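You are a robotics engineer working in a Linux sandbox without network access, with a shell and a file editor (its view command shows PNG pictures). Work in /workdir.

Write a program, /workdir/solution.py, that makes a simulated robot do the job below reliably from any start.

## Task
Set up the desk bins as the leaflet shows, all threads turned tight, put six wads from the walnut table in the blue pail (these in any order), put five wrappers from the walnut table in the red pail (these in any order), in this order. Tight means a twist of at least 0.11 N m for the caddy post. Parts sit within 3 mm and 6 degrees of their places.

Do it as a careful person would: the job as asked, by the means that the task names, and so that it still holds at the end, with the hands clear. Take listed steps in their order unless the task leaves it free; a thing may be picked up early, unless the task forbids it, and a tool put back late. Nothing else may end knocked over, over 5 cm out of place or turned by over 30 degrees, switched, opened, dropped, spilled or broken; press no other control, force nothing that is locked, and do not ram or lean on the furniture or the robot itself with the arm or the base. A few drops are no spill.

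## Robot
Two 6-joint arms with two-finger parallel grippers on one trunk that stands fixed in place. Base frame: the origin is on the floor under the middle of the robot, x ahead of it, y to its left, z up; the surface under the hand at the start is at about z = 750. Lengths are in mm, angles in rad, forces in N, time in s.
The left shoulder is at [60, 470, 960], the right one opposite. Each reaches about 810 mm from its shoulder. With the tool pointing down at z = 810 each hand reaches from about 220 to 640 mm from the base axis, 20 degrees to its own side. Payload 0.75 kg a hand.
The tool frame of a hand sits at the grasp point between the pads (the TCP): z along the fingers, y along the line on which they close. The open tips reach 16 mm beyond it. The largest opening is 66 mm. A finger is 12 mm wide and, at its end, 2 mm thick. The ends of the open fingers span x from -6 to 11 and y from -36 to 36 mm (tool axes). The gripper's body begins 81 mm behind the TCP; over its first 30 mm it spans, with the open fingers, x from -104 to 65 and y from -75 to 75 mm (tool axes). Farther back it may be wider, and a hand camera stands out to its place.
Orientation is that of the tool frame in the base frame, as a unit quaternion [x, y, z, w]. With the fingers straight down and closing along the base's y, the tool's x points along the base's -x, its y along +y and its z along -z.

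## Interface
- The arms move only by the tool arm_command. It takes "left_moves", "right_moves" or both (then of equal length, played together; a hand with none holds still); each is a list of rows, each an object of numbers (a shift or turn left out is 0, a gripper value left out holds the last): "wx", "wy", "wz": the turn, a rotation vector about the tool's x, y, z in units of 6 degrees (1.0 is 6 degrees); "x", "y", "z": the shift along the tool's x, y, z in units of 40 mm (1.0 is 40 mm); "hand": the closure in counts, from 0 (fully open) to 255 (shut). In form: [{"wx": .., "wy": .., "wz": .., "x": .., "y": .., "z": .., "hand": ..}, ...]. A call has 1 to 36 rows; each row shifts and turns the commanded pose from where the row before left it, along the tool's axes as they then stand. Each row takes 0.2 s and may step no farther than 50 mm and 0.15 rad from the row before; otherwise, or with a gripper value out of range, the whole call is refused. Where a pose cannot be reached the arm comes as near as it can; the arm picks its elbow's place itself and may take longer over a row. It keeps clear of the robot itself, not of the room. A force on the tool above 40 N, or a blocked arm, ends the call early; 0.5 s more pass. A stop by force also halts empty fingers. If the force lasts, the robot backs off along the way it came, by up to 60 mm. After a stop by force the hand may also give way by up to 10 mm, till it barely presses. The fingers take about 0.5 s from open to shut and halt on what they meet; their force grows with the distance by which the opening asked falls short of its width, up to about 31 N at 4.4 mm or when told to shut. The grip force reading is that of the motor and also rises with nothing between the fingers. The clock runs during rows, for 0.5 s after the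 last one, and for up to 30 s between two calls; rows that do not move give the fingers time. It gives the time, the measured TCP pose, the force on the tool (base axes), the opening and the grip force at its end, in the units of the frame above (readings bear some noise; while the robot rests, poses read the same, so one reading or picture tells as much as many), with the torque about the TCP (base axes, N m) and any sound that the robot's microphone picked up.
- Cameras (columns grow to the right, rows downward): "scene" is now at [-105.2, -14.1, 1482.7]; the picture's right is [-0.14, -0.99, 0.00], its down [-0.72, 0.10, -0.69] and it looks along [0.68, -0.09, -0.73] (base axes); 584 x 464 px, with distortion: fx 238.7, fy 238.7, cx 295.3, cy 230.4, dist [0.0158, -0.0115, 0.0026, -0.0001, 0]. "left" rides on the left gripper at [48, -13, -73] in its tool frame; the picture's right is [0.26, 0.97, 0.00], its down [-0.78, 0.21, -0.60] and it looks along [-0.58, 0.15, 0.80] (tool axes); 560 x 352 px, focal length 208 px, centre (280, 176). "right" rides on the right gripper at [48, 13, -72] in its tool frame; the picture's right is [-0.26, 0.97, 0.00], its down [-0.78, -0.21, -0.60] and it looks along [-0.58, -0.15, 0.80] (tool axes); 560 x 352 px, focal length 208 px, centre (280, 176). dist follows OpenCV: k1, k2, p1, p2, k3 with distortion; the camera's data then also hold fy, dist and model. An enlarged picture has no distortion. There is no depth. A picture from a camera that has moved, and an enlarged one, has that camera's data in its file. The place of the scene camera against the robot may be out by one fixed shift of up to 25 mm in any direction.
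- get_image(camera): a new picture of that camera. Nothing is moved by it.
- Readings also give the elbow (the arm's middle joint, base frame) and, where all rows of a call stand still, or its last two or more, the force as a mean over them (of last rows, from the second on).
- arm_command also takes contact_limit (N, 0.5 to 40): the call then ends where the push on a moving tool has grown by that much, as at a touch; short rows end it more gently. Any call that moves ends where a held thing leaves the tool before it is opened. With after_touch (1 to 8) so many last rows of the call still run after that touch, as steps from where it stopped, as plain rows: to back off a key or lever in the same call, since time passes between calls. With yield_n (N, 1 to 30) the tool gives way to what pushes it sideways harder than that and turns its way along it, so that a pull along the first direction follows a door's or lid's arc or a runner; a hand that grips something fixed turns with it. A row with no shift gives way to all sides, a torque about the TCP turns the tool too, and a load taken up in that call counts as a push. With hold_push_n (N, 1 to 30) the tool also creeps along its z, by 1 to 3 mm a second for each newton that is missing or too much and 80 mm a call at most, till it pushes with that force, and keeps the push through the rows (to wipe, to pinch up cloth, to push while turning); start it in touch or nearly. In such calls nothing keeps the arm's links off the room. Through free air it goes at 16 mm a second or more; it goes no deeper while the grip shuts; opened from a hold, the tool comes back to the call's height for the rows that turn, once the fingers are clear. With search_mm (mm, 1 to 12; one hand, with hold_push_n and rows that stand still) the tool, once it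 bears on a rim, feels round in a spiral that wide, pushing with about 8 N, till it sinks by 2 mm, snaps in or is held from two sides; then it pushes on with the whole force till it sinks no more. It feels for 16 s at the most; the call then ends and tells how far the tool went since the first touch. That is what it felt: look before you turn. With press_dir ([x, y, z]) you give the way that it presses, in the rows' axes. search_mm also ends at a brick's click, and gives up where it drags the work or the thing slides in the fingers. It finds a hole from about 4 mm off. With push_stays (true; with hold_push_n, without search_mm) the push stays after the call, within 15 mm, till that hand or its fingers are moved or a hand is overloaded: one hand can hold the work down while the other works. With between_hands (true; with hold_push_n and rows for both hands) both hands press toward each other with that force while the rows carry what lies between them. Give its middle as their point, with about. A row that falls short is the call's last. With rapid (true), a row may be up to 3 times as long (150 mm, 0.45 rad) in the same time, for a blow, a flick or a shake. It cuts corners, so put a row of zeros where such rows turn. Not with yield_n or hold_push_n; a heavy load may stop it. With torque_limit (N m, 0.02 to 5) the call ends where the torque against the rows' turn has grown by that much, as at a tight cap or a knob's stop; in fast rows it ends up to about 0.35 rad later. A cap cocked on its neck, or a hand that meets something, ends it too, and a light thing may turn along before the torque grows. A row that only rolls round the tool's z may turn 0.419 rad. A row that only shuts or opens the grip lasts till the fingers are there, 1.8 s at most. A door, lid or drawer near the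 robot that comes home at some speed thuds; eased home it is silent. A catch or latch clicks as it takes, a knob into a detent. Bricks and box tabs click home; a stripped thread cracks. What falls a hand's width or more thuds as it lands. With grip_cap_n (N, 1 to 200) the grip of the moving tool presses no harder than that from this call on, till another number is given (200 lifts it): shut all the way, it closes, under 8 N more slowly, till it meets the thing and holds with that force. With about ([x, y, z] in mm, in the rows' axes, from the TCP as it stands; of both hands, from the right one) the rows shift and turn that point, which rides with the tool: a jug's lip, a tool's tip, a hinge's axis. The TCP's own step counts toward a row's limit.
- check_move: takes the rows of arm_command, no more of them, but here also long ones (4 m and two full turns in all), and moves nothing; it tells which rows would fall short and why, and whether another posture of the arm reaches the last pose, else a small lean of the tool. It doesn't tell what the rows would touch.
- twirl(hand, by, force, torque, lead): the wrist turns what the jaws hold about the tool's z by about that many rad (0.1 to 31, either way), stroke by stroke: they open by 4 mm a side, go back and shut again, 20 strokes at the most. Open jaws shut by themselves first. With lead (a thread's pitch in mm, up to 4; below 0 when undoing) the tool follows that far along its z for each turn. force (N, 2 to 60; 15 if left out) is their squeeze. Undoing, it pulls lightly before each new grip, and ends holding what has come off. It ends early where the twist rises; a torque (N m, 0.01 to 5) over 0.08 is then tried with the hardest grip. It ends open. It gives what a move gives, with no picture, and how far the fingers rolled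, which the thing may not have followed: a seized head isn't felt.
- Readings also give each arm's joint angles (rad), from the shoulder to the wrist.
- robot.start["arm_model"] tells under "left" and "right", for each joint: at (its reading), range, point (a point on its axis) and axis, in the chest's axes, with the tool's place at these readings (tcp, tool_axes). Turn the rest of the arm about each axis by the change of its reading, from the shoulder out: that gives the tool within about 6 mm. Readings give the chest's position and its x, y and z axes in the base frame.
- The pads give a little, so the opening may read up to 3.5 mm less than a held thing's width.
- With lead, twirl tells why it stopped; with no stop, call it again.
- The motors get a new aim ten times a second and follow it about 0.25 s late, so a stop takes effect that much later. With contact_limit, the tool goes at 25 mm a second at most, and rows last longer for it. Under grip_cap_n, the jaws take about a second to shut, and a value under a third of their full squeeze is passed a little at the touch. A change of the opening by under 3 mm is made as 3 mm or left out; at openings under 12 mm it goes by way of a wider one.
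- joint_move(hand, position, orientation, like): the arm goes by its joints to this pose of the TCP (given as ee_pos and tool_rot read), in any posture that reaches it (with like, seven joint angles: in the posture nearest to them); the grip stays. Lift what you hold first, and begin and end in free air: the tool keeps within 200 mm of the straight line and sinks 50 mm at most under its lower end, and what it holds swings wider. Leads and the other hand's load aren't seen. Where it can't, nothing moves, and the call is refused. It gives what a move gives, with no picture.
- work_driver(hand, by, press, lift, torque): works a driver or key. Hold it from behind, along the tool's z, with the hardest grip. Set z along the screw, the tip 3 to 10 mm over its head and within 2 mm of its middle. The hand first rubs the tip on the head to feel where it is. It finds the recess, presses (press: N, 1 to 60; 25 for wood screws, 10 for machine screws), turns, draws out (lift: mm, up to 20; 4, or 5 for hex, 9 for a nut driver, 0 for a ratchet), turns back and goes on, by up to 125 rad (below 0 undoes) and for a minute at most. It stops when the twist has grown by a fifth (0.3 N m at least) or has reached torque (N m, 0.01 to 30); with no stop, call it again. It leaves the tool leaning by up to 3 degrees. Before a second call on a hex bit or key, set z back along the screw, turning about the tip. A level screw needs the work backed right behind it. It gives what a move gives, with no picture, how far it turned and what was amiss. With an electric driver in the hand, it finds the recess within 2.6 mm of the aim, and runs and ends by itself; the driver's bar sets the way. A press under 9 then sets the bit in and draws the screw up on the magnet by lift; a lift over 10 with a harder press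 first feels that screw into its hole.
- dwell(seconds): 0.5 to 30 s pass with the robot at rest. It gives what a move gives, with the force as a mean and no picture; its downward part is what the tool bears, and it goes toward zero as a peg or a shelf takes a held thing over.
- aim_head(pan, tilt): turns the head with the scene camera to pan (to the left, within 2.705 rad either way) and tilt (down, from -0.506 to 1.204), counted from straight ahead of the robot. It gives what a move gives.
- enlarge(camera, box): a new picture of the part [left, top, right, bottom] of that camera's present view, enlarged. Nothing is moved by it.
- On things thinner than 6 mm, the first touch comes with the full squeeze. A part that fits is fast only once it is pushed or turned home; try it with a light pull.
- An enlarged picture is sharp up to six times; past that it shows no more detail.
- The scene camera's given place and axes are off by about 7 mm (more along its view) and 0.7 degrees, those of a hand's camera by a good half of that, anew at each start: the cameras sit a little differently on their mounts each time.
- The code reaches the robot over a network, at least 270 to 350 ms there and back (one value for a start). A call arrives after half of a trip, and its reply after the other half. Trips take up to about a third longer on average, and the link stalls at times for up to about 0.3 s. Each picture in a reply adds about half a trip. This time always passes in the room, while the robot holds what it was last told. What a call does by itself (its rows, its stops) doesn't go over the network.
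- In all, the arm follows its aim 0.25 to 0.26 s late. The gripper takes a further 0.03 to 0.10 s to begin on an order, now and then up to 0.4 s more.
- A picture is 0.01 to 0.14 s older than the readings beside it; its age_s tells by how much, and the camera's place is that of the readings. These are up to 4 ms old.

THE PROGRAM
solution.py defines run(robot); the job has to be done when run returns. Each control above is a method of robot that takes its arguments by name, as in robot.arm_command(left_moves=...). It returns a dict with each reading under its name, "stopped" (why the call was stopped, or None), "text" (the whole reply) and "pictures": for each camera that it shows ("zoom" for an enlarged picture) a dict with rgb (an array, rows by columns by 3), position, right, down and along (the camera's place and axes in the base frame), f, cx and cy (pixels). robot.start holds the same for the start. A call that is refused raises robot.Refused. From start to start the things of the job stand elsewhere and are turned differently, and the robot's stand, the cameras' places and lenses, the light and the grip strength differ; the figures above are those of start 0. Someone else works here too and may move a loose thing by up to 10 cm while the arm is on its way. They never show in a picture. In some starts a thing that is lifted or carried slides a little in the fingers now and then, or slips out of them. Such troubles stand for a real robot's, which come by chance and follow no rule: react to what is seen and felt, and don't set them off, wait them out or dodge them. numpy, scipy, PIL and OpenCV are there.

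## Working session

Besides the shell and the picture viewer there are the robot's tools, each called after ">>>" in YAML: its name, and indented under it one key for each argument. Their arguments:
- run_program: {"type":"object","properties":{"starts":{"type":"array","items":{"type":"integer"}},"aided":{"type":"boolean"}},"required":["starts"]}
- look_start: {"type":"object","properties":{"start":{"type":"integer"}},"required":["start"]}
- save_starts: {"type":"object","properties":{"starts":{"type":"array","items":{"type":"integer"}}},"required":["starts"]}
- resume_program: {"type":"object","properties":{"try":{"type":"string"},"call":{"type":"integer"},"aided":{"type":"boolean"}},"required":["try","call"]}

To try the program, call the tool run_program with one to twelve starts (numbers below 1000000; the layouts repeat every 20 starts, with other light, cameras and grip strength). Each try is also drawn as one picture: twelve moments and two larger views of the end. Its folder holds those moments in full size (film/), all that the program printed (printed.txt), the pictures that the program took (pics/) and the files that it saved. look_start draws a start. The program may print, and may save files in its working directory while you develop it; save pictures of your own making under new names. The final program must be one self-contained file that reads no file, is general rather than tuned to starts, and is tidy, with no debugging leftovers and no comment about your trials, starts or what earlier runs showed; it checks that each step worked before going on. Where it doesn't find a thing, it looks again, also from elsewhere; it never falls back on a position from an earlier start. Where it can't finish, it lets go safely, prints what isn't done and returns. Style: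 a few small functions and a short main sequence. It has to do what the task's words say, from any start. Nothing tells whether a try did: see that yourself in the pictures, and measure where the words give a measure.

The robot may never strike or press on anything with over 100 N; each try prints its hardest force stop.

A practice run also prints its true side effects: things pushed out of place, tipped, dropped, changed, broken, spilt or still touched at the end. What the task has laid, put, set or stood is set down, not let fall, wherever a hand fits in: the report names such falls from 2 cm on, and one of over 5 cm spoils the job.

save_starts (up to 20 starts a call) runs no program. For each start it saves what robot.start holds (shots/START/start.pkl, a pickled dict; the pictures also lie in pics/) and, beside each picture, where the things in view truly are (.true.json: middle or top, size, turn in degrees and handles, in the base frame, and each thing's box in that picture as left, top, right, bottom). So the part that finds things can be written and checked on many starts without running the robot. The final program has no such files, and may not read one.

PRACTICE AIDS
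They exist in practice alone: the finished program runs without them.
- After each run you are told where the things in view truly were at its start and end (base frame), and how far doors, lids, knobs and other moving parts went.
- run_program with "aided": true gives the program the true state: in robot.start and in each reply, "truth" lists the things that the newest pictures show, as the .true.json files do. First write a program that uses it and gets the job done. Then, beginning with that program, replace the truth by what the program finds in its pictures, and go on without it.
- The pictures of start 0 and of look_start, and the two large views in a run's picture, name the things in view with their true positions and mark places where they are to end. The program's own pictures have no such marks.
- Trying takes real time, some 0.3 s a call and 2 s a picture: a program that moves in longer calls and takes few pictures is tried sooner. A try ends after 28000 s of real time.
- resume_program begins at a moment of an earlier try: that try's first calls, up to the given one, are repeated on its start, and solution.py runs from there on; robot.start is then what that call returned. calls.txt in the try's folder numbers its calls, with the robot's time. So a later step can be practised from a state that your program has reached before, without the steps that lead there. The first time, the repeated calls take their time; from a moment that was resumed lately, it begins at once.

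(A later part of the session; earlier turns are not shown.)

```bash
cd /workdir && rm -rf /tmp/src_072 && cp -r src /tmp/src_072 && wc -l src/* && cat src/85_litter.py
```

```text
   103 src/10_geometry.py
   134 src/20_shapes.py
   311 src/30_vision.py
   271 src/40_arm.py
   138 src/50_bench.py
   185 src/60_routes.py
   345 src/70_handling.py
    57 src/72_raking.py
    84 src/75_caddy.py
   290 src/80_steps.py
   109 src/85_litter.py
    77 src/90_main.py
  2104 total
# ---------------------------------------------------------------- the litter

DEPTHS = np.arange(-45, 46, 5)
SWING = np.outer(np.linspace(25, 0, 18) * DEG, [1, 0, 0, 0, 0, 0])
LOOKOUTS = on_table(*np.transpose([(520, 0), (340, 290), (340, -290), (600, 280), (600, -280), (360, 540), (360, -540), (620, 540), (620, -540)]))


def way_into(bench, arm, pail, opening):
    """Joint angles that bring the load over the pail, the tool's pose in its mouth, and how deep it can go with this opening.

    The arm swings in from behind the bins and low over the rim, so that the load passes over no other pail.
    """
    mouth, room = seat(bench, pail) @ slide(z=124), bench.room()
    lean, roll = block(np.array([0, 8, 13, 16, 19, 22, 28, 36]) * DEG, ALL_ROUND).T
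    tools = slide(*mouth[:3, 3]) @ spin(Z, arm.bearing(mouth)) @ DOWN @ spin(Y, -lean) @ spin(Z, roll)
    angles = arm.angles_for(tools[:, None] @ slide(z=DEPTHS))
    gaps = room.clearance(arm, angles, opening, load_points(arm), 8).reshape(len(tools), -1)
    steps = ((leeway(angles) > 0.05) & (gaps > 6)).cumprod(1).sum(1)
    swings = arm.angles_for(clear_of_knob(bench, mouth) @ inverse(mouth) @ tools @ slide(z=DEPTHS[0]))[:, None] + arm.sign * SWING
    spare = room.clearance(arm, swings, arm.opening, load_points(arm), 16).reshape(len(tools), -1).min(1)
    clear = (spare > 7) & (leeway(swings).min(1) > 0.02)
    best = np.argmax(np.where(steps > 6, steps + 0.6 * spare * clear - 0.5 * abs(angles[:, 0, 5] - arm.angles[5]), -99))
    if steps[best] <= 6:
        raise Trouble(f'the {arm.side} hand does not reach into the {pail.name}')
    return swings[best] if clear[best] else angles[best, :1], tools[best], DEPTHS[steps[best] - 1]


def put_in_pail(bench, arm, pail):
    """Lowers the load into the pail as far as the fingers have room, and lets go."""
    opening = min(arm.opening + 10, 66)
    way, mouth, depth = way_into(bench, arm, pail, opening)
    park(bench)
    try:
        travel(bench, arm, *way)
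        mouth = check_caddy(bench, arm) @ mouth
        arm.go(mouth @ slide(z=depth), 10)
    except Trouble:
        if arm.load or distance(arm.pose, mouth) > 60:
            raise
        return  # what slips out over the pail falls into it
    arm.grip(opening)
    arm.load = None
    arm.go(mouth @ slide(z=-35))
    arm.grip(66)


def look_down_on(bench, place):
    """Seeks litter round a place with the nearer hand's camera."""
    arm = min(bench.arms, key=lambda arm: distance(arm.shoulder, place))
    angles = views_onto(bench, arm, place, 35 * DEG, (300, 380), 40)
    if len(angles):
        park(bench, but=arm)
        travel(bench, arm, angles[distance(arm.true_frames(angles)[-1] @ arm.mount, place).argmin()])
        view, span = arm.look(apply(place, circle(170, 0))), np.array([-190, 190])
        bench.note_litter(TableMap(view, place[0, 3] + span, place[1, 3] + span, bench.kit(), whole_table=True))


def take_nearest(bench, name, grips, arms):
    """Goes for the nearest piece of this kind that the first of the arms can take, or else the second; gives False if there is none."""
    for arm in arms:
        for piece in sorted(bench.litter(name), key=lambda piece: distance(bench.poses[piece], arm.shoulder)):
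            choice = choose(bench, piece, grips, [arm])
            if choice:
                take(bench, arm, piece, grips, choice[1])
                return True
    return False


def tackle(bench, name, pail):
    """Takes a known piece of this kind, or rakes one to where it can be taken; gives False if there is none."""
    arms = bench.arms if pail is BLUE_PAIL else bench.arms[::-1]
    return (take_nearest(bench, name, GRIPS[name], arms)
            or bench.failures % 3 < 2 and any(rake_free(bench, piece) for piece in bench.litter(name))
            or take_nearest(bench, name, ASLANT, arms))


def seek(bench, name, pail, lookouts):
    """Looks for a piece to tackle: with the scene camera, and then with the hands' cameras from the lookouts."""
    look_round(bench)
    for lookout in lookouts:
        if tackle(bench, name, pail):
            return True
        look_down_on(bench, lookout)
    return tackle(bench, name, pail)


def loaded_arm(bench):
    return next((arm for arm in bench.arms if arm.load), None)


def bin_piece(bench, name, pail):
    for _ in range(8):
        if loaded_arm(bench):
            return put_in_pail(bench, loaded_arm(bench), pail)
        if not (tackle(bench, name, pail) or seek(bench, name, pail, LOOKOUTS)):
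            raise Trouble(f'no further {name} is to be had')
    raise Trouble(f'the {name} could not be taken')


def bin_strays(bench, name, pail):
    """Looks the table over, also behind the bins, for pieces of this kind that have not stayed in the pail."""
    for _ in range(8):
        if loaded_arm(bench):
            put_in_pail(bench, loaded_arm(bench), pail)
        elif not seek(bench, name, pail, LOOKOUTS[:1]):
            return
    raise Trouble(f'a {name} is still on the table')
```

```bash
cd /workdir && cat src/70_handling.py src/72_raking.py
```

```text
# ---------------------------------------------------------------- taking and setting down

STAND_OFF, HEADROOM = 65.0, 40.0  # room for the hand to draw back where it takes a thing, and where it puts it
IN_HAND = np.array([4, 4, 4, 0.006, 0.006, 0.006])
SWIVELS = np.array([0, -12, 12, -25, 25]) * DEG
LEANS, UPRIGHT = np.arange(-60, 61, 10) * DEG, np.zeros(1)
ALL_ROUND, ACROSS = np.arange(0, 360, 15) * DEG, np.arange(-30, 31, 10) * DEG
MID_PAD = slide(x=-2.3)  # a curved wall turns in the fingers unless it meets the pads in their middle


@dataclass(eq=False)
class Grips:
    """Poses of the tool in a part's frame, the opening to come with, the widths that mean a hold, and each pose's drawback."""
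    poses: np.ndarray
    opening: float
    widths: tuple
    drawbacks: np.ndarray = 0.0
    sweep: bool = False
    margin: float = 3.0

    @property
    def costs(self):
        return self.drawbacks + 1.5 * np.arccos(np.clip(-self.poses[:, 2, 2], -1, 1)) ** 2

    def upright(self):
        return Grips(self.poses[self.poses[:, 2, 2] < -0.99], self.opening, self.widths)


def from_above(places, leans=LEANS):
    """Tool poses at these places that close along their y, either way round, and lean about it."""
    return (np.reshape(places, (-1, 1, 1, 4, 4)) @ DOWN @ spin(Z, np.array([[0], [np.pi]])) @ spin(Y, leans)).reshape(-1, 4, 4)


def all_round(radius, z, slope=0.0):
    return spin(Z, ALL_ROUND) @ slide(0, radius, z) @ spin(X, -slope)


def resting(poses, opening, height):
    """The tool poses, raised till the lower fingertip is at this height."""
    tips = apply(poses, block((-3.5, 8), (-opening / 2 - 2, opening / 2 + 2), (16,)))
    return slide(z=height - tips[..., 2].min(1)) @ poses


def litter_grips(turns, leans):
    turn, offset = block(turns, (-5, 0, 5)).T
    poses = resting(from_above(slide(offset) @ spin(Z, turn), leans), 66, 2.5)
    return Grips(poses, 66, (12, 58), np.repeat(0.8 * turn ** 2 + abs(offset) / 30, 2 * len(leans)), sweep=True)


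def sign_grips(side):
    """By an upper corner, with the hand leaning far out to that side and its camera low."""
    poses = slide(25 * side, 0, 41) @ spin(Z, np.pi * (side > 0)) @ DOWN @ spin(Y, np.array([-52, -56, -60]) * DEG)
    return Grips(poses, 13, (1.5, 7), np.array([1, 0, 0]), margin=0)


GRIPS = {'pail': Grips(from_above(all_round(56.2, 113, 4.4 * DEG)) @ MID_PAD, 30, (0.3, 10)),
         'ring': Grips(resting(from_above(all_round(57.6, 0)), 0, 3), 34, (5, 16)),
         'knob': Grips(from_above(all_round(0, 24)[:12], LEANS[1:-1]), 62, (33, 43)),
         'post': Grips(from_above(all_round(0, 92)[:12], LEANS[2:-2]), 46, (17, 25)),
         'sign': sign_grips(1),
         'wad': litter_grips(np.arange(-90, 76, 15) * DEG, LEANS),
         'wrapper': litter_grips(ACROSS, UPRIGHT)}
ASLANT = litter_grips(ACROSS, LEANS)  # a last resort, as leaning fingers have a poor hold of a wrapper


def grips_of(part):
    return BY_ONE_WALL if part is CADDY else GRIPS[part.name.split()[-1]]


def merits(bench, arm, part, place, grips, wanted, room=HEADROOM):
    """How well each wanted grip serves with the part at this place; minus infinity where it does not."""
    merit = np.full(len(grips.poses), -np.inf)
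    rows = np.flatnonzero(wanted)
    angles = arm.angles_for(place @ grips.poses[rows, None] @ slide(z=[0, -25, -room]))
    free = leeway(angles).min(1) * (np.ptp(angles, axis=1).max(1) < 1)
    rows, angles, free = rows[free > 0.02], angles[free > 0.02], free[free > 0.02]
    gaps = bench.room({part: place}).clearance(arm, angles, grips.opening, enough=12).reshape(-1, 3).min(1)
    merit[rows] = np.where(gaps > grips.margin, gaps / 12 + 2 * np.minimum(free, 0.3), -np.inf)
    return merit


def choose(bench, part, grips, arms, places=None, start=None):
    """The best arm, grip and place for taking the part from where it is, or from start, to one of the places; or None."""
    options = []
    for arm in arms:
        merit = merits(bench, arm, part, bench.poses[part] if start is None else start, grips, np.ones(len(grips.poses)), STAND_OFF)
        merit += bench.vary(0.15, len(merit)) - grips.costs
        best = np.isfinite(merit) & (merit >= np.sort(merit)[-min(len(merit), 400 // len([0] if places is None else places) + 20)])
        for place in [None] if places is None else places:
            total = merit if place is None else merit + merits(bench, arm, part, place, grips, best)
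            options.append((total.max(), arm, grips.poses[total.argmax()], place))
    merit, *choice = max(options, key=lambda option: option[0])
    return choice if np.isfinite(merit) else None


def choose_along(bench, part, grips, track):
    """The best arm and grip for leading the part along a track of poses; or None."""
    options = []
    for arm in bench.arms:
        jumps = abs(np.diff(arm.angles_for(track[:, None] @ grips.poses), axis=0)).max((0, 2))
        merit = np.where(jumps < 0.6, bench.vary(0.15, len(jumps)) - grips.costs, -np.inf)
        for place in track:
            merit += 2 * merits(bench, arm, part, place, grips, np.isfinite(merit), STAND_OFF) / len(track)
        options.append((merit.max(), arm, grips.poses[merit.argmax()]))
    merit, *choice = max(options, key=lambda option: option[0])
    return choice if np.isfinite(merit) else None


def examine(bench, arm, part):
    """Measures a part with the hand's camera; tells whether it was where it had been thought to be."""
    guess = bench.poses[part]
    if part.name in ('wad', 'wrapper'):
        view = arm.look(apply(guess, circle(70, 10)))
        found = TableMap(view, guess[0, 3] + np.array([-75, 75]), guess[1, 3] + np.array([-75, 75]), bench.kit()).litter(bench.leaflet)
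        pose = min((pose for name, pose in found if name == part.name), key=lambda pose: distance(pose, guess), default=None)
        if pose is None:
            bench.decoys.append(guess)
        else:
            pose = on_table(*pose[:2, 3], yaw_of(guess) + (part.name == 'wrapper') * wrap(2 * (yaw_of(pose) - yaw_of(guess))) / 2)
    else:
        view, shape = arm.look(apply(guess, part.corners * [1.2, 1.2, 1])), bench.shape(part)
        if part in SIGNS:  # the hand's camera sees it edge on, and tells only how far ahead it is
            pose = match(bench.look(apply(guess, circle(60, 20))), shape, guess)
            pose = pose if pose is None else fit([(view, shape)], pose, AHEAD, (6, 3, 1.5))[0]
        else:
            pose = match(view, in_any_colour(shape) if bench.failures % 4 == 3 and part is not CADDY else shape, guess)
    if pose is None:
        if part is not CADDY:
            del bench.poses[part]
        raise Trouble(f'the {part.name} is no longer where it was')
    bench.poses[part] = pose
    return distance(pose, guess) < 15 and abs(wrap(yaw_of(pose) - yaw_of(guess))) < 20 * DEG


def sweep_up(arm):
    """Shuts the fingers gently with their tips on the table, to catch a thing that is widest at its foot."""
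    step = arm.angles_for(slide(z=-2) @ arm.pose) - arm.angles
    for _ in range(10):
        if arm.force[Z] < 5.5:
            arm.send([arm.aim + step])
    arm.grip(0, grip_cap_n=12)
    arm.relax()


def approach(bench, arm, part, grip):
    """Brings the open hand before the part and looks at it; gives False if it has moved and must be thought over."""
    park(bench, but=arm)
    arm.grip(66)
    travel(bench, arm, arm.angles_for(bench.poses[part] @ grip @ slide(z=-STAND_OFF)))
    return examine(bench, arm, part)


def close_in(bench, arm, part, grips, grip):
    """Brings the fingers round the part and shuts them; gives False if it has moved."""
    if not approach(bench, arm, part, grip) or leeway(arm.angles_for(bench.poses[part] @ grip)) < 0:
        return False
    tool = bench.poses[part] @ grip
    arm.grip(grips.opening)
    arm.go(tool @ slide(z=-28))
    arm.settle(tool @ slide(z=-28), 3.5 if grips.sweep else 1.5)
    arm.go(tool, 8, contact_limit=10)
    if np.linalg.norm(change_between(arm.pose, tool)[:3]) > (13 if grips.sweep else 7):
        arm.go(tool @ slide(z=-STAND_OFF))
        raise Trouble(f'the fingers met something on their way to the {part.name}')
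    if grips.sweep:
        sweep_up(arm)
    arm.load, arm.load_pose = part, inverse(arm.pose) @ bench.poses.pop(part)
    arm.grip(0, grip_cap_n=20 if grips.sweep else 200)
    if not grips.widths[0] < arm.opening < grips.widths[1]:
        release(bench, arm, grips.opening)
        raise Trouble(f'the fingers missed the {part.name}')
    return True


def take(bench, arm, part, grips, grip):
    if not close_in(bench, arm, part, grips, grip):
        return False
    start = arm.pose
    stopped = arm.go(slide(z=15) @ start, 6)
    if stopped or arm.opening < grips.widths[0]:
        if stopped:
            arm.go(start, 6, contact_limit=8)
        release(bench, arm, grips.opening)
        raise Trouble(f'the {part.name} did not come up')
    if part.sunk:
        arm.go(slide(z=part.sunk + 15) @ start, 10)
    return True


def between(start, end, count=12):
    return np.array([nudged(start, share * change_between(start, end)) for share in np.linspace(0, 1, count)])


def lead_to(bench, part, grips, goal):
    """Slides the part to the goal without lifting it; gives False if no grip serves all the way."""
    choice = choose_along(bench, part, grips, between(bench.poses[part], goal))
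    if choice and close_in(bench, choice[0], part, grips, choice[1]):
        arm = choice[0]
        arm.follow(arm.angles_for(between(arm.pose @ arm.load_pose, goal) @ inverse(arm.load_pose)), 12)
        if part is CADDY:
            arm.insist(holding(arm, goal))
        release(bench, arm, grips.opening)
        bench.poses[part] = goal
    return bool(choice)


def release(bench, arm, opening):
    """Lets go of the load where it is and backs out."""
    arm.relax()
    bench.poses[arm.load], arm.load = arm.pose @ arm.load_pose, None
    arm.back_out(opening)


def strain(arm, pose):
    """How unlikely it is that the load has come to this pose: it swivels between the pads more readily than it slides or tips."""
    moved = change_between(np.eye(4), inverse(arm.pose) @ pose @ inverse(arm.load_pose))
    return 0.05 + np.linalg.norm(moved[:3]) / 120 + 0.7 * np.hypot(moved[3], moved[5]) + 0.15 * abs(moved[4])


def locate_load(bench, arm, sunk=0.0):
    """Measures how the part lies in the hand, with the hand's camera and the scene camera together."""
    part, guess = replace(arm.load, sunk=sunk), arm.pose @ arm.load_pose
    corners = apply(guess, part.corners * 1.2)
    if arm.load in (KNOB, POST):  # their gloss takes on other colours
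        part = in_any_colour(part)
    sights = [(arm.look(corners), part)]
    if arm.load is not KNOB:  # which the hand hides from the scene camera
        sights.append((bench.look(corners), part))
    pose, share = fit(sights, guess, IN_HAND, (4, 3, 2, 1.2))
    for swivel in SWIVELS if share < (0.5 if arm.load is POST else 0.8) else ():
        other, better = fit(sights, arm.pose @ spin(Y, swivel) @ arm.load_pose, FREE, (12, 8, 4, 2, 1.2))
        if better - strain(arm, other) > share:
            pose, share = other, better - strain(arm, other)
    if share < 0.35:
        raise Trouble(f'the {part.name} is not seen in the hand')
    arm.load_pose = inverse(arm.pose) @ pose


def holding(arm, place, above=0.0):
    """The tool's pose that has the load so far above a place."""
    return slide(z=above) @ place @ inverse(arm.load_pose)


def set_down(bench, arm, place):
    opening = grips_of(arm.load).opening
    travel(bench, arm, arm.angles_for(holding(arm, place, 22)))
    if arm.load in LOOSE:
        locate_load(bench, arm)
        arm.go(holding(arm, place, 12))
    arm.go(holding(arm, place, -1.5 if arm.load in LOOSE else 7), 8, contact_limit=8)
    release(bench, arm, opening)


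def free_spots(bench, part, near, keep_out=None):
    """Bare places on the table for the part, the nearest to a point first."""
    spots = bench.map.bare_spots(min(part.radius + 12, 70))
    points = np.insert(spots, 2, TABLE + 10, axis=1)[:, None]
    spots = spots[bench.room({part: None}).gaps(points, 120, 0)[:, 0] > part.radius + 22]
    spots = spots[(spots[:, 0] > PLATFORM_X + part.radius + 25) & (spots[:, 0] < 700)]
    if keep_out is not None:
        spots = spots[depth_in(keep_out, spots) < -part.radius]
    return spots[np.argsort(np.linalg.norm(spots - near, axis=1))]


def shift_to(bench, part, spots, suits):
    """Moves the part to the first of the spots where it can be put so that it suits; gives False if there is none."""
    start, grips, refused = bench.poses[part], replace(grips_of(part), opening=max(grips_of(part).opening, 44)), []
    arms = [arm for arm in bench.arms if choose(bench, part, grips, [arm])]
    for spot in spots if arms else ():
        if len(refused) < 25 and all(np.linalg.norm(spot - other) > 35 for other in refused):
            places = [place for place in on_table(*spot, yaw_of(start) + ALL_ROUND[::3]) if suits(place)]
            choice = choose(bench, part, grips, arms, places) if places else None
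            if choice:
                arm, grip, place = choice
                if take(bench, arm, part, grips, grip):
                    set_down(bench, arm, place)
                return True
            refused.append(spot)
    return False


def stays_clear(room, track, points):
    """Tells whether these points, led along a track of poses, keep off all things or come no nearer to them."""
    gaps = room.gaps(apply(track, points), table=0).min(1)
    return gaps.min() > min(gaps[0] - 2, 8)


def in_easy_reach(arm, spots, farthest=540):
    away = np.linalg.norm(spots - arm.shoulder[:2, 3], axis=1)
    return (away > 270) & (away < farthest)


def pick_for(bench, part, grips, arm, places=None):
    """Takes the part with a grip that serves for one of the places, setting it down on the way if need be."""
    for _ in range(5):
        if arm.load is part:
            return
        if part not in bench.poses:
            raise Trouble(f'the {part.name} is not to be seen')
        choice = choose(bench, part, grips, [arm], places)
        if choice:
            take(bench, arm, part, grips, choice[1])
            continue
        for farthest in () if part.sunk else (540, 600, 660, 700):
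            spots = free_spots(bench, part, bench.poses[part][:2, 3])
            if shift_to(bench, part, spots[in_easy_reach(arm, spots, farthest)], lambda place: choose(bench, part, grips, [arm], places, place)):
                break
        else:
            raise Trouble(f'there is no way to take the {part.name}')
    raise Trouble(f'the {part.name} could not be taken')


def best_place(bench, arm, places):
    """The place that is best to reach with the load as it is held."""
    grip = Grips(inverse(arm.load_pose)[None], grips_of(arm.load).opening, ())
    return max(places, key=lambda place: max(merits(bench, arm, arm.load, place, grip, [True])[0], -9)
               - 0.2 * abs(arm.angles_for(holding(arm, place)) - arm.angles).max())


def put_aside(bench, arm):
    """Sets the load down on a free spot."""
    travel(bench, arm, arm.home)
    bench.survey()
    spots = free_spots(bench, arm.load, arm.pose[:2, 3])
    spots = spots[in_easy_reach(arm, spots, 620)]
    places = [place for spot in spots[::1 + len(spots) // 8] for place in on_table(*spot, ALL_ROUND[::3])]
    if not places:
        raise Trouble(f'there is no room for the {arm.load.name}')
    set_down(bench, arm, best_place(bench, arm, places))


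def hand_over(bench, giver, taker, grips, meeting, place):
    """The taker takes the giver's load in the air, with a grip that serves for the place."""
    part = giver.load
    travel(bench, giver, giver.angles_for(holding(giver, meeting)))
    locate_load(bench, giver)
    giver.settle(holding(giver, meeting), 1.5)
    bench.poses[part] = giver.pose @ giver.load_pose
    choice = choose(bench, part, grips, [taker], place[None])
    if not (choice and close_in(bench, taker, part, grips, choice[1])):
        raise Trouble(f'the {part.name} cannot be handed over')
    release(bench, giver, grips.opening)
    del bench.poses[part]


# ---------------------------------------------------------------- raking litter that the fingers cannot take

RAKE_OPENING, RAKE_LIFT = 18.0, slide(z=30)
TOUCHDOWNS = ((0, 5), (0, -1), (-20, 0), (20, 0))  # how far beside a piece's middle and behind its end the fingertips come down


def raking_poses(bench, arm, track, least_lean):
    """Tool poses that lead both fingertips abreast along a track, leaning as far as the reach demands; or None."""
    lean = np.maximum(np.interp(distance(track, arm.shoulder), (570, 690, 740), (0, 32 * DEG, 52 * DEG)), least_lean)
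    heading, roll = block(np.arange(-75, 76, 15) * DEG if least_lean else (0,), ALL_ROUND).T[..., None]
    tools = slide(*track[:, :3, 3].T) @ spin(Z, arm.bearing(track) + heading) @ DOWN @ spin(Y, -lean) @ spin(Z, roll) @ slide(z=-16)
    angles = arm.angles_for(np.stack([tools, RAKE_LIFT @ tools @ slide(z=-35)], 2))
    free = leeway(angles).min((1, 2)) * (abs(np.diff(angles, axis=1)).max((1, 2, 3)) < 0.8)
    askew = abs(tools[:, 0, :3, Y] @ unit((track[-1] - track[0])[:3, 3])) + 2 * abs(tools[:, 0, Z, Y])
    rows = np.flatnonzero((free > 0) & (askew < 0.7))
    gaps = Room(bench.kit(), bench.leaflet + [3, 0]).clearance(arm, angles[rows], RAKE_OPENING, enough=12)
    gaps = gaps.reshape(-1, 2 * len(track)).min(1)
    merit = np.where(gaps > 4, 1 + gaps / 12 + np.minimum(free[rows], 0.3) - askew[rows], 0)
    return tools[rows[merit.argmax()]] if merit.any() else None


def rake(bench, arm, piece, tools):
    """Sets the fingertips down behind a piece of litter and draws it along with them, unless a close look shows it elsewhere."""
    start = bench.poses[piece]
    approach(bench, arm, piece, inverse(start) @ frame(apply(start, [0, 0, 20]), tools[0, :3, :3]))
    if distance(bench.poses[piece], start) < 5:
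        tools = slide(*(bench.poses[piece] - start)[:2, 3]) @ tools
        arm.grip(RAKE_OPENING)
        arm.go(RAKE_LIFT @ tools[0])
        arm.go(tools[0], 8, contact_limit=20)
        arm.relax()
        tools = slide(z=max((arm.pose - tools[0])[2, 3] - 4, 0)) @ tools
        arm.follow(arm.angles_for(tools[1:], LOWEST[2]), 12, push=1)
        arm.go(RAKE_LIFT @ arm.pose)
        look_round(bench)


def rake_free(bench, piece):
    """Rakes a piece of litter to the nearest spot where it can be taken; gives False if there is no way."""
    start, kit = bench.poses[piece], Room(bench.kit(), bench.leaflet)
    spots = free_spots(bench, piece, start[:2, 3] + bench.vary(15, 2))
    spots = spots[in_easy_reach(bench.left, spots, 560) | in_easy_reach(bench.right, spots, 560)]
    ways = spots - start[:2, 3]
    kinds = np.c_[np.arctan2(*ways.T[::-1]) // (8 * DEG), np.linalg.norm(ways, axis=1) // 50]
    tracks = (between(start, on_table(*spot, yaw_of(start)), 6) for spot in spots[np.sort(np.unique(kinds, axis=0, return_index=True)[1])])
    clear = itertools.islice((track for track in tracks if stays_clear(kit, track, circle(piece.radius, 10, count=12))), 50)
    for lean, (beside, gap), track in itertools.product((0, 25 * DEG, 42 * DEG), TOUCHDOWNS + bench.vary(1.5, 2), clear):
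        back = unit((track[0] - track[-1])[:3, 3])
        behind = back * (np.linalg.norm(back @ start[:3, :3] * piece.corners.max(0)) + gap) + np.cross(back, [0, 0, beside])
        for arm in sorted(bench.arms, key=lambda arm: distance(arm.shoulder, start)):
            tools = raking_poses(bench, arm, slide(*behind[:2], 2) @ track, lean)
            if tools is not None and choose(bench, piece, grips_of(piece), bench.arms, start=track[-1]):
                rake(bench, arm, piece, tools)
                return True
    return False
```

```bash
cd /workdir && cat src/30_vision.py src/50_bench.py
```

```text
# ---------------------------------------------------------------- seeing

HUES = {'red': (-5, 14, 0.42), 'orange': (25, 11, 0.58), 'yellow': (54, 16, 0.35),
        'green': (130, 35, 0.25), 'blue': (217, 18, 0.45)}  # hue, its spread, least saturation
ON_TABLE = np.array([30, 30, 0.01, 1e-5, 1e-5, 0.3])  # how far a pose may differ from its guess
STANDING = np.array([30, 30, 3, 1e-5, 1e-5, 0.3])
AHEAD = np.array([5, 0.01, 0.01, 1e-5, 1e-5, 1e-5])
FREE = np.array([30, 30, 30, 0.3, 0.3, 0.3])


class View:
    """A picture and the pose of its camera; hidden marks the pixels that show the robot's fingers."""

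    def __init__(self, picture, pose):
        self.rgb = cv2.GaussianBlur(picture['rgb'].astype(np.float32), (0, 0), 0.9)
        self.hsv = cv2.cvtColor(self.rgb, cv2.COLOR_RGB2HSV)
        self.f, self.centre, self.pose = picture['f'], np.array([picture['cx'], picture['cy']]) - 0.5, pose
        self.hidden = np.zeros(self.rgb.shape[:2], np.uint8)
        self.masks = {}

    def project(self, points):
        local = (points - self.pose[:3, 3]) @ self.pose[:3, :3]
        return self.centre + self.f * local[..., :2] / np.maximum(local[..., 2:], 5)

    def at_height(self, pixels, z):
        ray = np.insert((np.asarray(pixels) - self.centre) / self.f, 2, 1, axis=-1) @ self.pose[:3, :3].T
        return self.pose[:3, 3] + ray * (z - self.pose[2, 3]) / np.minimum(ray[..., 2:], -0.05)

    def scale(self, points):
        """Pixels to the mm."""
        return self.f / np.maximum((points - self.pose[:3, 3]) @ self.pose[:3, 2], 5)

    def mask(self, colour):
        if colour not in self.masks:
            hue, saturation, value = cv2.split(self.hsv)
            if colour == 'any':
                mask = value >= 0
            elif colour in ('grey', 'lit'):  # no warmer than the robot's own black
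                warmth = (self.rgb[..., 0] - self.rgb[..., 2] - 1) / (value + 0.01)
                mask = (saturation < 0.42) & (warmth < np.clip(np.median(np.r_[warmth[self.hidden > 0], 0]), 0.08, 0.3))
            else:
                middle, spread, least = HUES[colour]
                mask = (abs((hue - middle + 180) % 360 - 180) < spread) & (saturation > least) & (value > 14)
            self.masks[colour] = (mask & (self.hidden == 0)).astype(np.uint8)
        return self.masks[colour]

    def cover(self, points, image=None, value=1):
        """Paints the convex hull of the points."""
        image = np.zeros_like(self.hidden) if image is None else image
        hull = cv2.convexHull(np.clip(self.project(points) * 16, -1e6, 1e6).round().astype(np.int32))
        return cv2.fillConvexPoly(image, hull, value, shift=4)

    def silhouette(self, part, pose, colour=None, above=0):
        image = np.zeros_like(self.hidden)
        for piece in (piece for piece in part.pieces if piece.colour != 'lit'):
            area = self.cover(apply(pose, piece.above(above)))
            if piece.window is not None:
                area &= self.cover(apply(pose, piece.window))
            image[area > 0] = not piece.hole and colour in (None, piece.colour)
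        return image


def sample(image, pixels, outside=0):
    pixels = pixels.astype(np.float32)
    return cv2.remap(image, pixels[..., 0], pixels[..., 1], cv2.INTER_LINEAR, borderValue=outside)


def depth_in(hull, pixels):
    """How far the pixels lie inside a convex polygon."""
    along = unit(np.roll(hull, -1, 0) - hull)
    inward = np.stack([-along[:, 1], along[:, 0]], 1)
    return (pixels @ inward.T - (hull * inward).sum(1)).min(1)


def hull_of(view, points):
    pixels = view.project(points)
    order = cv2.convexHull(pixels.astype(np.float32), returnPoints=False)[:, 0]
    return order, pixels[order]


def outline(view, part, pose):
    """For each piece: its colour, the points on its visible outline and their outward normals in the picture."""
    hulls = {piece: hull_of(view, apply(pose, piece.corners)) for piece in part.pieces}
    for index, (piece, (order, hull)) in enumerate(hulls.items()):
        steps = np.roll(hull, -1, 0) - hull
        ends = np.cumsum(np.linalg.norm(steps, axis=1))
        places = np.interp(np.linspace(0, ends[-1], int(np.clip(ends[-1] / 5, 24, 160)), endpoint=False),
                           np.r_[0, ends], np.arange(len(ends) + 1))
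        side = places.astype(int)
        corners = piece.corners[order]
        points = corners[side] + (np.roll(corners, -1, 0) - corners)[side] * (places - side)[:, None]
        normals = unit(np.stack([steps[side, 1], -steps[side, 0]], 1))
        pixels = view.project(apply(pose, points))
        seen = points[:, 2] >= part.sunk
        if piece.window is None:
            covers = [cover for other, (_, cover) in hulls.items() if other is not piece and other.window is None]
        else:
            seen &= depth_in(hull_of(view, apply(pose, piece.window))[1], pixels) > 2
            covers = [hull_of(view, apply(pose, other.above(points[0, 2])))[1] for other in part.pieces[index:]
                      if other.window is None and other.corners[:, 2].max() > points[0, 2] + 1]
        for cover in covers:
            seen &= depth_in(cover, pixels) < -1
        if seen.any() and piece.colour != 'cover':
            yield piece.colour, points[seen], normals[seen] * (-1 if piece.hole else 1)


def find_edges(view, colour, pixels, normals, reach):
    """Seeks the edge of a colour along each normal; gives where it is, whether it was found, and whether it is in view."""
    offsets = np.arange(-reach - 3, reach + 3.1, 0.5)
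    line = pixels[:, None] + normals[:, None] * offsets[:, None]
    across = 1.5 * np.stack([-normals[:, 1], normals[:, 0]], 1)[:, None]
    rgb = sum(sample(view.rgb, line + k * across) for k in (-1, 0, 1)) / 3
    steps, inside = rgb[:, 5:-7] - rgb[:, 7:-5], sample(view.mask(colour).astype(np.float32), line)
    slope = steps.mean(2) if colour == 'lit' else np.linalg.norm(steps, axis=2)
    apart = 1 if colour == 'lit' else 1 - 0.8 * inside[:, 12:]
    free = sample((view.hidden == 0).astype(np.float32), line) > 0.99
    free = free[:, :-12] & free[:, 12:] & free[:, 6:-6]
    offsets = offsets[6:-6]
    score = slope * inside[:, :-12] * apart * free * np.exp(-0.5 * (offsets / reach) ** 2)
    score = score[:, 1:-1] * (slope[:, 1:-1] >= np.maximum(slope[:, :-2], slope[:, 2:]))
    best, rows = score.argmax(1) + 1, np.arange(len(pixels))
    before, peak, after = (slope[rows, best + k] for k in (-1, 0, 1))
    offset = offsets[best] + 0.25 * (before - after) / np.minimum(before - 2 * peak + after, -1e-6)
    return pixels + normals * offset[:, None], score.max(1) > 0.5, free[:, len(offsets) // 2]


def fit(sights, guess, spread, reaches=(7, 4, 2, 1.2), edges=outline):
    """Draws the outline of a shape onto the edges in the pictures; sights are pairs of a view and the shape.

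    Gives the pose and the share of the visible outline that lies on an edge.
    """
    pose, share = guess, 0.0
    if getattr(sights[0][1], 'round', False):
        spread = np.r_[spread[:5], 1e-5]
    for reach in reaches:
        matches, in_view = [], 0
        for view, shape in sights:
            for colour, points, normals in edges(view, shape, pose):
                placed = apply(pose, points)
                span = float(np.clip(reach * np.median(view.scale(placed)), 2, 40))
                targets, found, free = find_edges(view, colour, view.project(placed), normals, span)
                matches.append((view, points[found], normals[found], targets[found], span))
                in_view += free.sum()
        for _ in range(4):
            normal, gradient, close = np.diag(spread ** -2.0), change_between(pose, guess) / spread ** 2, 0
            for view, points, normals, targets, span in matches:
                placed = apply(pose, points)
                pixels, scale = view.project(placed), view.scale(placed)
                miss = ((targets - pixels) * normals).sum(1)
                outward = -((pixels - view.centre) * normals).sum(1) / view.f
                pull = np.column_stack([normals, outward]) @ view.pose[:3, :3].T * scale[:, None]
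                rows = np.hstack([pull, np.cross(placed - pose[:3, 3], pull)])
                weight = 0.3 / (1 + (miss / max(0.7, span / 4)) ** 2)
                normal += rows.T @ (rows * weight[:, None])
                gradient += rows.T @ (weight * miss)
                close += (abs(miss) < np.maximum(1.2, 0.7 * scale)).sum()
            pose = nudged(pose, np.linalg.solve(normal, gradient))
            share = close / max(in_view, 30)
    return pose, share


def best_shift(view, part, pose, slack):
    """Slides the part's silhouette over the mask of its colour; gives the best score and the pose there."""
    middle = apply(pose, [0, 0, part.height / 2])
    margin = int(np.clip(5 * view.scale(middle), 2, 12))
    shape, whole = view.silhouette(part, pose, part.colour, part.sunk), view.silhouette(part, pose, part.colour)
    around = cv2.dilate(shape, np.ones((2 * margin + 1,) * 2, np.uint8))
    if shape.sum() < 20:
        return -1.0, pose
    x, y, width, height = cv2.boundingRect(around)
    around &= 1 - whole
    template = (shape / shape.sum() - 0.7 * around / max(around.sum(), 1))[y:y + height, x:x + width]
    pad = int(slack * view.scale(middle)) + 1
    mask = np.pad(view.mask(part.colour), pad)[y:y + height + 2 * pad, x:x + width + 2 * pad]
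    scores = cv2.matchTemplate(mask.astype(np.float32), template.astype(np.float32), cv2.TM_CCORR)
    _, score, _, peak = cv2.minMaxLoc(scores)
    moved = view.at_height(view.project(middle) + np.array(peak) - pad, middle[2])
    return score, slide(*(moved - middle)) @ pose


def blobs(view, mask, z, least_area):
    """The middles, at height z, of the mask's patches that are at least so large (mm^2)."""
    _, _, stats, middles = cv2.connectedComponentsWithStats(mask)
    points = view.at_height(middles[1:], z)
    return points[stats[1:, cv2.CC_STAT_AREA] > least_area * view.scale(points) ** 2]


def search(view, part, guesses, slack):
    """The best match of a part near any of the guessed poses, and its score."""
    score, pose = max((best_shift(view, part, guess, slack) for guess in guesses), key=lambda found: found[0], default=(-1, None))
    return (score, pose) if pose is None else best_shift(view, part, pose, 15)


def match(view, part, guess):
    """The pose of a part that is at the guess or near it; else None."""
    pose, share = fit([(view, part)], guess, ON_TABLE)
    if share < 0.6:
        fits = [fit([(view, part)], start, STANDING) for start in (guess, search(view, part, [guess], 35)[1])]
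        pose, share = max(fits, key=lambda found: found[1])
    return pose if share > 0.5 else None


def find_owl(view, pose):
    """The pose of a pail with the yaw that its owl shows; None where the owl does not face the camera."""
    facing = on_table(*pose[:2, 3], np.arctan2(*(view.pose - pose)[1::-1, 3]) + np.pi / 2, pose[2, 3] - TABLE)
    degrees, z = np.meshgrid(np.arange(-75, 75.1, 0.5), np.arange(36, 92.0))
    wall = (48.8 + 0.077 * z)[..., None] * np.stack([np.sin(degrees * DEG), -np.cos(degrees * DEG), 0 * z], -1)
    rgb = sample(view.rgb, view.project(apply(facing, wall + z[..., None] * [0, 0, 1]))) + 1
    pattern = np.zeros(z.shape, np.float32)
    for middle, height, half_width, half_height, pale in OWL:
        pattern[np.hypot((degrees - middle) / half_width, (z - height) / half_height) < 1] = pale
    pattern = cv2.GaussianBlur(pattern, (0, 0), 1.5)[:, abs(degrees[0] + 5) < 18.1]
    scores = cv2.matchTemplate(rgb.min(2) / rgb.max(2), pattern, cv2.TM_CCOEFF_NORMED)[0]
    return facing @ spin(Z, (degrees[0, scores.argmax()] + 23) * DEG) if scores.max() > 0.6 else None


def stitch(tiles):
    """One picture from enlarged pictures that share a camera."""
    f = tiles[0]['f']
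    corners = np.array([(np.array(corner) - [tile['cx'], tile['cy']]) * f / tile['f']
                        for tile in tiles for corner in ((0, 0), tile['rgb'].shape[1::-1])])
    cx, cy = -corners.min(0)
    rgb = np.zeros((*np.ptp(corners, axis=0).astype(int)[::-1], 3), np.uint8)
    for tile in tiles:
        k = f / tile['f']
        warp = np.array([[k, 0, cx - 0.5 - k * (tile['cx'] - 0.5)], [0, k, cy - 0.5 - k * (tile['cy'] - 0.5)]])
        cv2.warpAffine(tile['rgb'], warp, rgb.shape[1::-1], rgb, borderMode=cv2.BORDER_TRANSPARENT)
    return dict(tiles[0], rgb=rgb, cx=cx, cy=cy)


def disc(diameter):
    return cv2.getStructuringElement(cv2.MORPH_ELLIPSE, (int(diameter) | 1,) * 2)


class TableMap:
    """A view redrawn as from straight above, at the height of the litter, without the parts that are known."""

    def __init__(self, view, xs, ys, known, whole_table=False):
        self.eye, self.cell = view.pose[:3, 3], 1.5 if whole_table else 0.5
        grid = np.meshgrid(np.arange(*xs, self.cell), np.arange(*ys, self.cell), [TABLE + 12], indexing='ij')
        self.points = np.stack(grid, -1)[:, :, 0]
        pixels = view.project(self.points)
        blur = 0.4 * self.cell * view.scale(self.points.mean((0, 1)))
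        colour = np.log((8 if whole_table else 30) + sample(cv2.GaussianBlur(view.rgb, (0, 0), blur) if blur > 0.8 else view.rgb, pixels))
        covered = view.hidden | (view.hsv[..., 2] < 0.5)
        for part, pose in known.items():
            covered |= view.silhouette(part, pose)
        self.open = 1 - cv2.dilate(sample(covered, pixels, 1), self.disc(13 if whole_table else 7))
        if whole_table:
            self.sides = self.find_sides(colour)
            self.open &= (self.points[..., 1] > self.sides[0]) & (self.points[..., 1] < self.sides[1])
        self.light = colour.mean(2)
        grain = abs(self.light - cv2.GaussianBlur(self.light, (0, 0), 2.5))
        self.rough = (cv2.GaussianBlur(grain, (0, 0), 2) > (0.04 if whole_table else 0.025)) & self.open
        self.yellow = sample(view.mask('yellow'), pixels)
        self.bare = self.open & (1 - cv2.morphologyEx(self.rough, cv2.MORPH_OPEN, self.disc(10)))

    def disc(self, diameter):
        return disc(diameter / self.cell)

    def find_sides(self, colour):
        """The y of the table's right and left edge."""
        steps = np.linalg.norm(np.roll(colour, 4, 1) - np.roll(colour, -4, 1), axis=2)
        edges = self.points[0, np.ma.median(np.ma.array(steps, mask=self.open == 0), axis=0).filled(1) > 0.13, 1]
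        return max(edges[edges < -430], default=TABLE_Y[0]), min(edges[edges > 430], default=TABLE_Y[1])

    def leaflet(self):
        """Points on the largest patterned thing at the back of the table, without what lies before its straight foot."""
        behind = (self.points[..., 0] > 640) & (abs(self.points[..., 1]) < 470)
        _, labels, stats, _ = cv2.connectedComponentsWithStats(self.rough & behind)
        cells = labels == 1 + np.argmax(np.r_[stats[1:, cv2.CC_STAT_AREA], 0])
        if cells.sum() < 2500:
            return np.empty((0, 2))
        points, foot = self.points[cells][:, :2], self.points[cells & (cells.cumsum(0) == 1)][:, :2]
        normals = spin(Z, np.arange(-30, 30, 0.5) * DEG)[:, :2, X]
        levels = normals @ foot.T
        support = (abs(levels[:, :, None] - levels[:, None]) < 2).sum(2)
        best = np.unravel_index(support.argmax(), support.shape)
        return points[points @ normals[best[0]] > levels[best] - 2]

    def litter(self, leaflet):
        """The kind and pose of each crumpled thing outside the leaflet's outline."""
        outside = depth_in(leaflet, self.points[..., :2].reshape(-1, 2)).reshape(self.open.shape) < -2
        solid = cv2.morphologyEx((self.rough | self.yellow & self.open) & outside, cv2.MORPH_CLOSE, self.disc(8))
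        count, labels = cv2.connectedComponents(cv2.morphologyEx(solid, cv2.MORPH_OPEN, self.disc(19)))
        for label in range(1, count):
            patch = labels == label
            around = self.light[(cv2.dilate(patch.astype(np.uint8), self.disc(22)) > patch) & (self.open > 0)]
            for cells in self.split(np.argwhere(patch)):
                points, yellow, light = (layer[tuple(cells.T)] for layer in (self.points, self.yellow, self.light))
                middle = points.mean(0)
                smear = 5 * (middle - self.eye)[:2] / (middle - self.eye)[2]
                sizes, axes = np.linalg.eigh(np.cov(points[:, :2].T) - np.outer(smear, smear))
                pale = len(around) and np.percentile(light, 85) > np.median(around) + 0.05
                if len(cells) * self.cell ** 2 > 600 and sizes[1] < 28 ** 2 and (pale or yellow.mean() > 0.22):
                    yield 'wrapper' if yellow.mean() > 0.22 else 'wad', on_table(*middle[:2], np.arctan2(axes[1, 1], axes[0, 1]))

    def split(self, cells):
        """Parts a patch that is too large or too long for one thing."""
        width, length = np.sqrt(abs(np.linalg.eigvalsh(np.cov(cells.T)))) * self.cell
        count = max(int(len(cells) * self.cell ** 2 / 2400 + 0.4), 1 + (width > 8 and 24 < length < 40))
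        if not 2 <= count <= 4:
            return [cells]
        labels = cv2.kmeans(cells.astype(np.float32), count, None, (cv2.TERM_CRITERIA_MAX_ITER, 20, 0), 3, cv2.KMEANS_PP_CENTERS)[1]
        return [cells[labels[:, 0] == k] for k in range(count)]

    def bare_spots(self, radius):
        """Places with nothing but table for that far round."""
        room = cv2.distanceTransform(np.pad(self.bare.astype(np.uint8), 1), cv2.DIST_L2, 5)[1:-1, 1:-1] * self.cell
        return self.points[::14, ::14][room[::14, ::14] > radius][:, :2]

# ---------------------------------------------------------------- what is where on the table

LOOSE = (BLUE_PAIL, RED_PAIL, YELLOW_RING, GREEN_RING, KNOB, RED_SIGN, BLUE_SIGN, POST)


class Bench:
    """The robot, and the poses of all things as they were last seen."""

    def __init__(self, robot):
        self.robot = robot
        self.left, self.right = self.arms = Arm(robot, 'left'), Arm(robot, 'right')
        self.poses, self.mounted = {}, set()
        self.wide = self.map = None
        self.decoys = []  # places where the table only looks like litter to the scene camera
        self.failures, self.chance = 0, np.random.default_rng(0)
        self.leaflet = np.array([[TABLE_X[1], -100], [TABLE_X[1], 100], [TABLE_X[1] + 50, 0]])

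    def vary(self, spread, count):
        """Random numbers that grow with the failures of the present step, so that no try repeats the last."""
        return self.chance.normal(0, spread * min(self.failures, 3), count)

    def aim_head(self):
        self.robot.aim_head(pan=0, tilt=0.85)
        picture = self.robot.get_image(camera='scene')['pictures']['scene']
        self.wide = View(picture, camera_pose(picture))

    def scene_view(self, picture):
        view = View(picture, self.wide.pose)
        for arm in self.arms:
            arm.hide(view, whole_arm=True)
        return view

    def look(self, points, margin=4):
        """An enlarged view of these points from the scene camera."""
        return self.scene_view(zoom(self.robot, 'scene', self.wide, self.wide.project(points), margin))

    def overview(self):
        pixels = self.wide.project(block(TABLE_X, TABLE_Y, (TABLE, TABLE + 20)))
        (left, top), (right, bottom) = np.clip([pixels.min(0), pixels.max(0)], 0, self.wide.rgb.shape[1::-1])
        cuts = np.linspace(left, right, 4)
        tiles = [zoom(self.robot, 'scene', self.wide, np.array([[a, top - 6], [b, bottom]]), 3) for a, b in zip(cuts, cuts[1:])]
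        return self.scene_view(stitch(tiles))

    def place_caddy(self, pose):
        self.poses[CADDY] = on_table(*pose[:2, 3], yaw_of(pose))
        self.poses.update({part: self.poses[CADDY] @ SEATS[part] for part in self.mounted})

    def shape(self, part):
        """The part as it shows now."""
        if part is CADDY:
            return assembly(self.mounted)
        if RING_OF.get(part) in self.mounted:
            part_to_ring = inverse(SEATS[part]) @ SEATS[RING_OF[part]]
            pieces = part.pieces + [piece.moved(part_to_ring) for piece in RING_OF[part].pieces]
            return replace(part, pieces=pieces, sunk=hidden_foot(part))
        return replace(part, sunk=hidden_foot(part)) if part in self.mounted else part

    def find_caddy(self, view, spread=ON_TABLE):
        """The caddy's pose: near where it was, or else where its blue and its red side show."""
        shape = self.shape(CADDY)
        sides = (blobs(view, view.mask(part.colour), TABLE + (75 if part in self.mounted else PLATE), 900) for part in (BLUE_PAIL, RED_PAIL))
        guesses = [on_table(*(blue + red)[:2] / 2, np.arctan2(*(red - blue)[1::-1])) @ slide(y=-WELL_Y)
                   for blue, red in itertools.product(*sides) if abs(np.linalg.norm((red - blue)[:2]) - 2 * WELL_X) < 25]
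        best, best_share = None, 0.4
        for guess in (self.poses.get(CADDY), search(view, shape, guesses, 20)[1]):
            if guess is not None and best_share < 0.6:
                pose, share = fit([(self.look(apply(guess, shape.corners)), shape)], guess, spread, (10, 7, 4, 2) * 2 + (1.2, 1.2))
                if share > best_share:
                    best, best_share = pose, share
        if best is None:
            raise Trouble('the caddy is not to be seen')
        return best

    def find(self, part, view):
        """Seeks a loose part on the whole table; the colour of parts that were found before is passed over."""
        lift = RACK_FLOOR if part.sunk else 0
        seeds = blobs(view, view.mask(part.colour), TABLE + lift + (part.height + part.sunk) / 2, 250)
        if part is POST and BLUE_SIGN in self.poses:
            seeds = np.vstack([seeds, apply(self.poses[BLUE_SIGN], [0, 35, 0])])
        seeds = [seed for seed in seeds if TABLE_X[0] < seed[0] < TABLE_X[1] and TABLE_Y[0] < seed[1] < TABLE_Y[1]]
        found = [search(view, part, [on_table(*seed[:2], yaw, lift) for yaw in part.yaws], part.radius + 20) for seed in seeds]
        least = 0.45 - 0.07 * min(self.failures, 4)  # a hand's camera will check a doubtful match
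        right, left = self.map.sides if self.map else TABLE_Y
        for _, guess in sorted((hit for hit in found if hit[0] > 0.25), key=lambda hit: (not right < hit[1][1, 3] < left, -hit[0])):
            pose, share = fit([(view, part)], guess, ON_TABLE)
            if least - 0.15 < share < 0.55:
                pose, share = fit([(self.look(apply(pose, part.corners), 8), part)], pose, ON_TABLE)
            if share > least:
                return pose
        return None

    def survey(self):
        """Looks at the whole table and finds the loose parts and the litter anew, but for what an arm hides."""
        view = self.overview()
        caddy = self.find_caddy(view)
        self.poses = {part: pose for part, pose in self.poses.items() if part not in (self.left.load, self.right.load)
                      and (part in (CADDY, RACK) or (view.silhouette(part, pose) & view.hidden).any())}
        self.place_caddy(caddy)
        for part in (*self.poses, *(part for part in LOOSE if part not in (*self.mounted, self.left.load, self.right.load))):
            pose = self.poses[part] if part in self.poses else self.find(part, view)
            if pose is not None:
                self.poses[part] = pose
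                if part is not RACK:
                    area = cv2.dilate(view.silhouette(part, pose, above=part.sunk), disc(5))
                    for colour in {piece.colour for piece in part.pieces}:
                        view.mask(colour)[area > 0] = 0
        for part, offset in ((BLUE_SIGN, 0), (RED_SIGN, 35)):
            if part in self.poses and part not in self.mounted:
                self.poses[RACK] = self.poses[part] @ slide(0, offset, -RACK_FLOOR)
        if BLUE_SIGN not in self.poses and RED_SIGN in self.poses and RED_SIGN not in self.mounted:
            self.poses[BLUE_SIGN] = self.poses[RACK] @ slide(z=RACK_FLOOR)  # hidden behind the red one
        self.map = TableMap(view, TABLE_X, TABLE_Y, self.poses, whole_table=True)
        self.leaflet = cv2.convexHull(np.vstack([self.leaflet, self.map.leaflet()]).astype(np.float32))[:, 0]
        self.note_litter(self.map, self.decoys)

    def note_litter(self, table_map, passed_over=()):
        known = [*passed_over, *(self.poses[piece] for piece in self.litter('wad', 'wrapper'))]
        for name, pose in table_map.litter(self.leaflet):
            if TABLE_X[0] < pose[0, 3] < TABLE_X[1] - 60 and all(distance(pose, other) > 38 for other in known):
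                self.poses[scrap(name)] = pose

    def kit(self):
        return {part: pose for part, pose in self.poses.items() if part in (CADDY, RACK, *LOOSE)}

    def room(self, changes=()):
        """The room as it is, or with some things elsewhere or, for None, gone."""
        changes = dict(changes)
        if CADDY in changes:
            changes.update({part: None if changes[CADDY] is None else changes[CADDY] @ SEATS[part] for part in self.mounted})
        return Room({part: pose for part, pose in {**self.poses, **changes}.items() if pose is not None}, self.leaflet)

    def arm_for(self, part):
        return self.left if part in (KNOB, BLUE_PAIL, YELLOW_RING) or part.name == 'wad' else self.right

    def litter(self, *names):
        return [part for part in self.poses if part.name in names]
```

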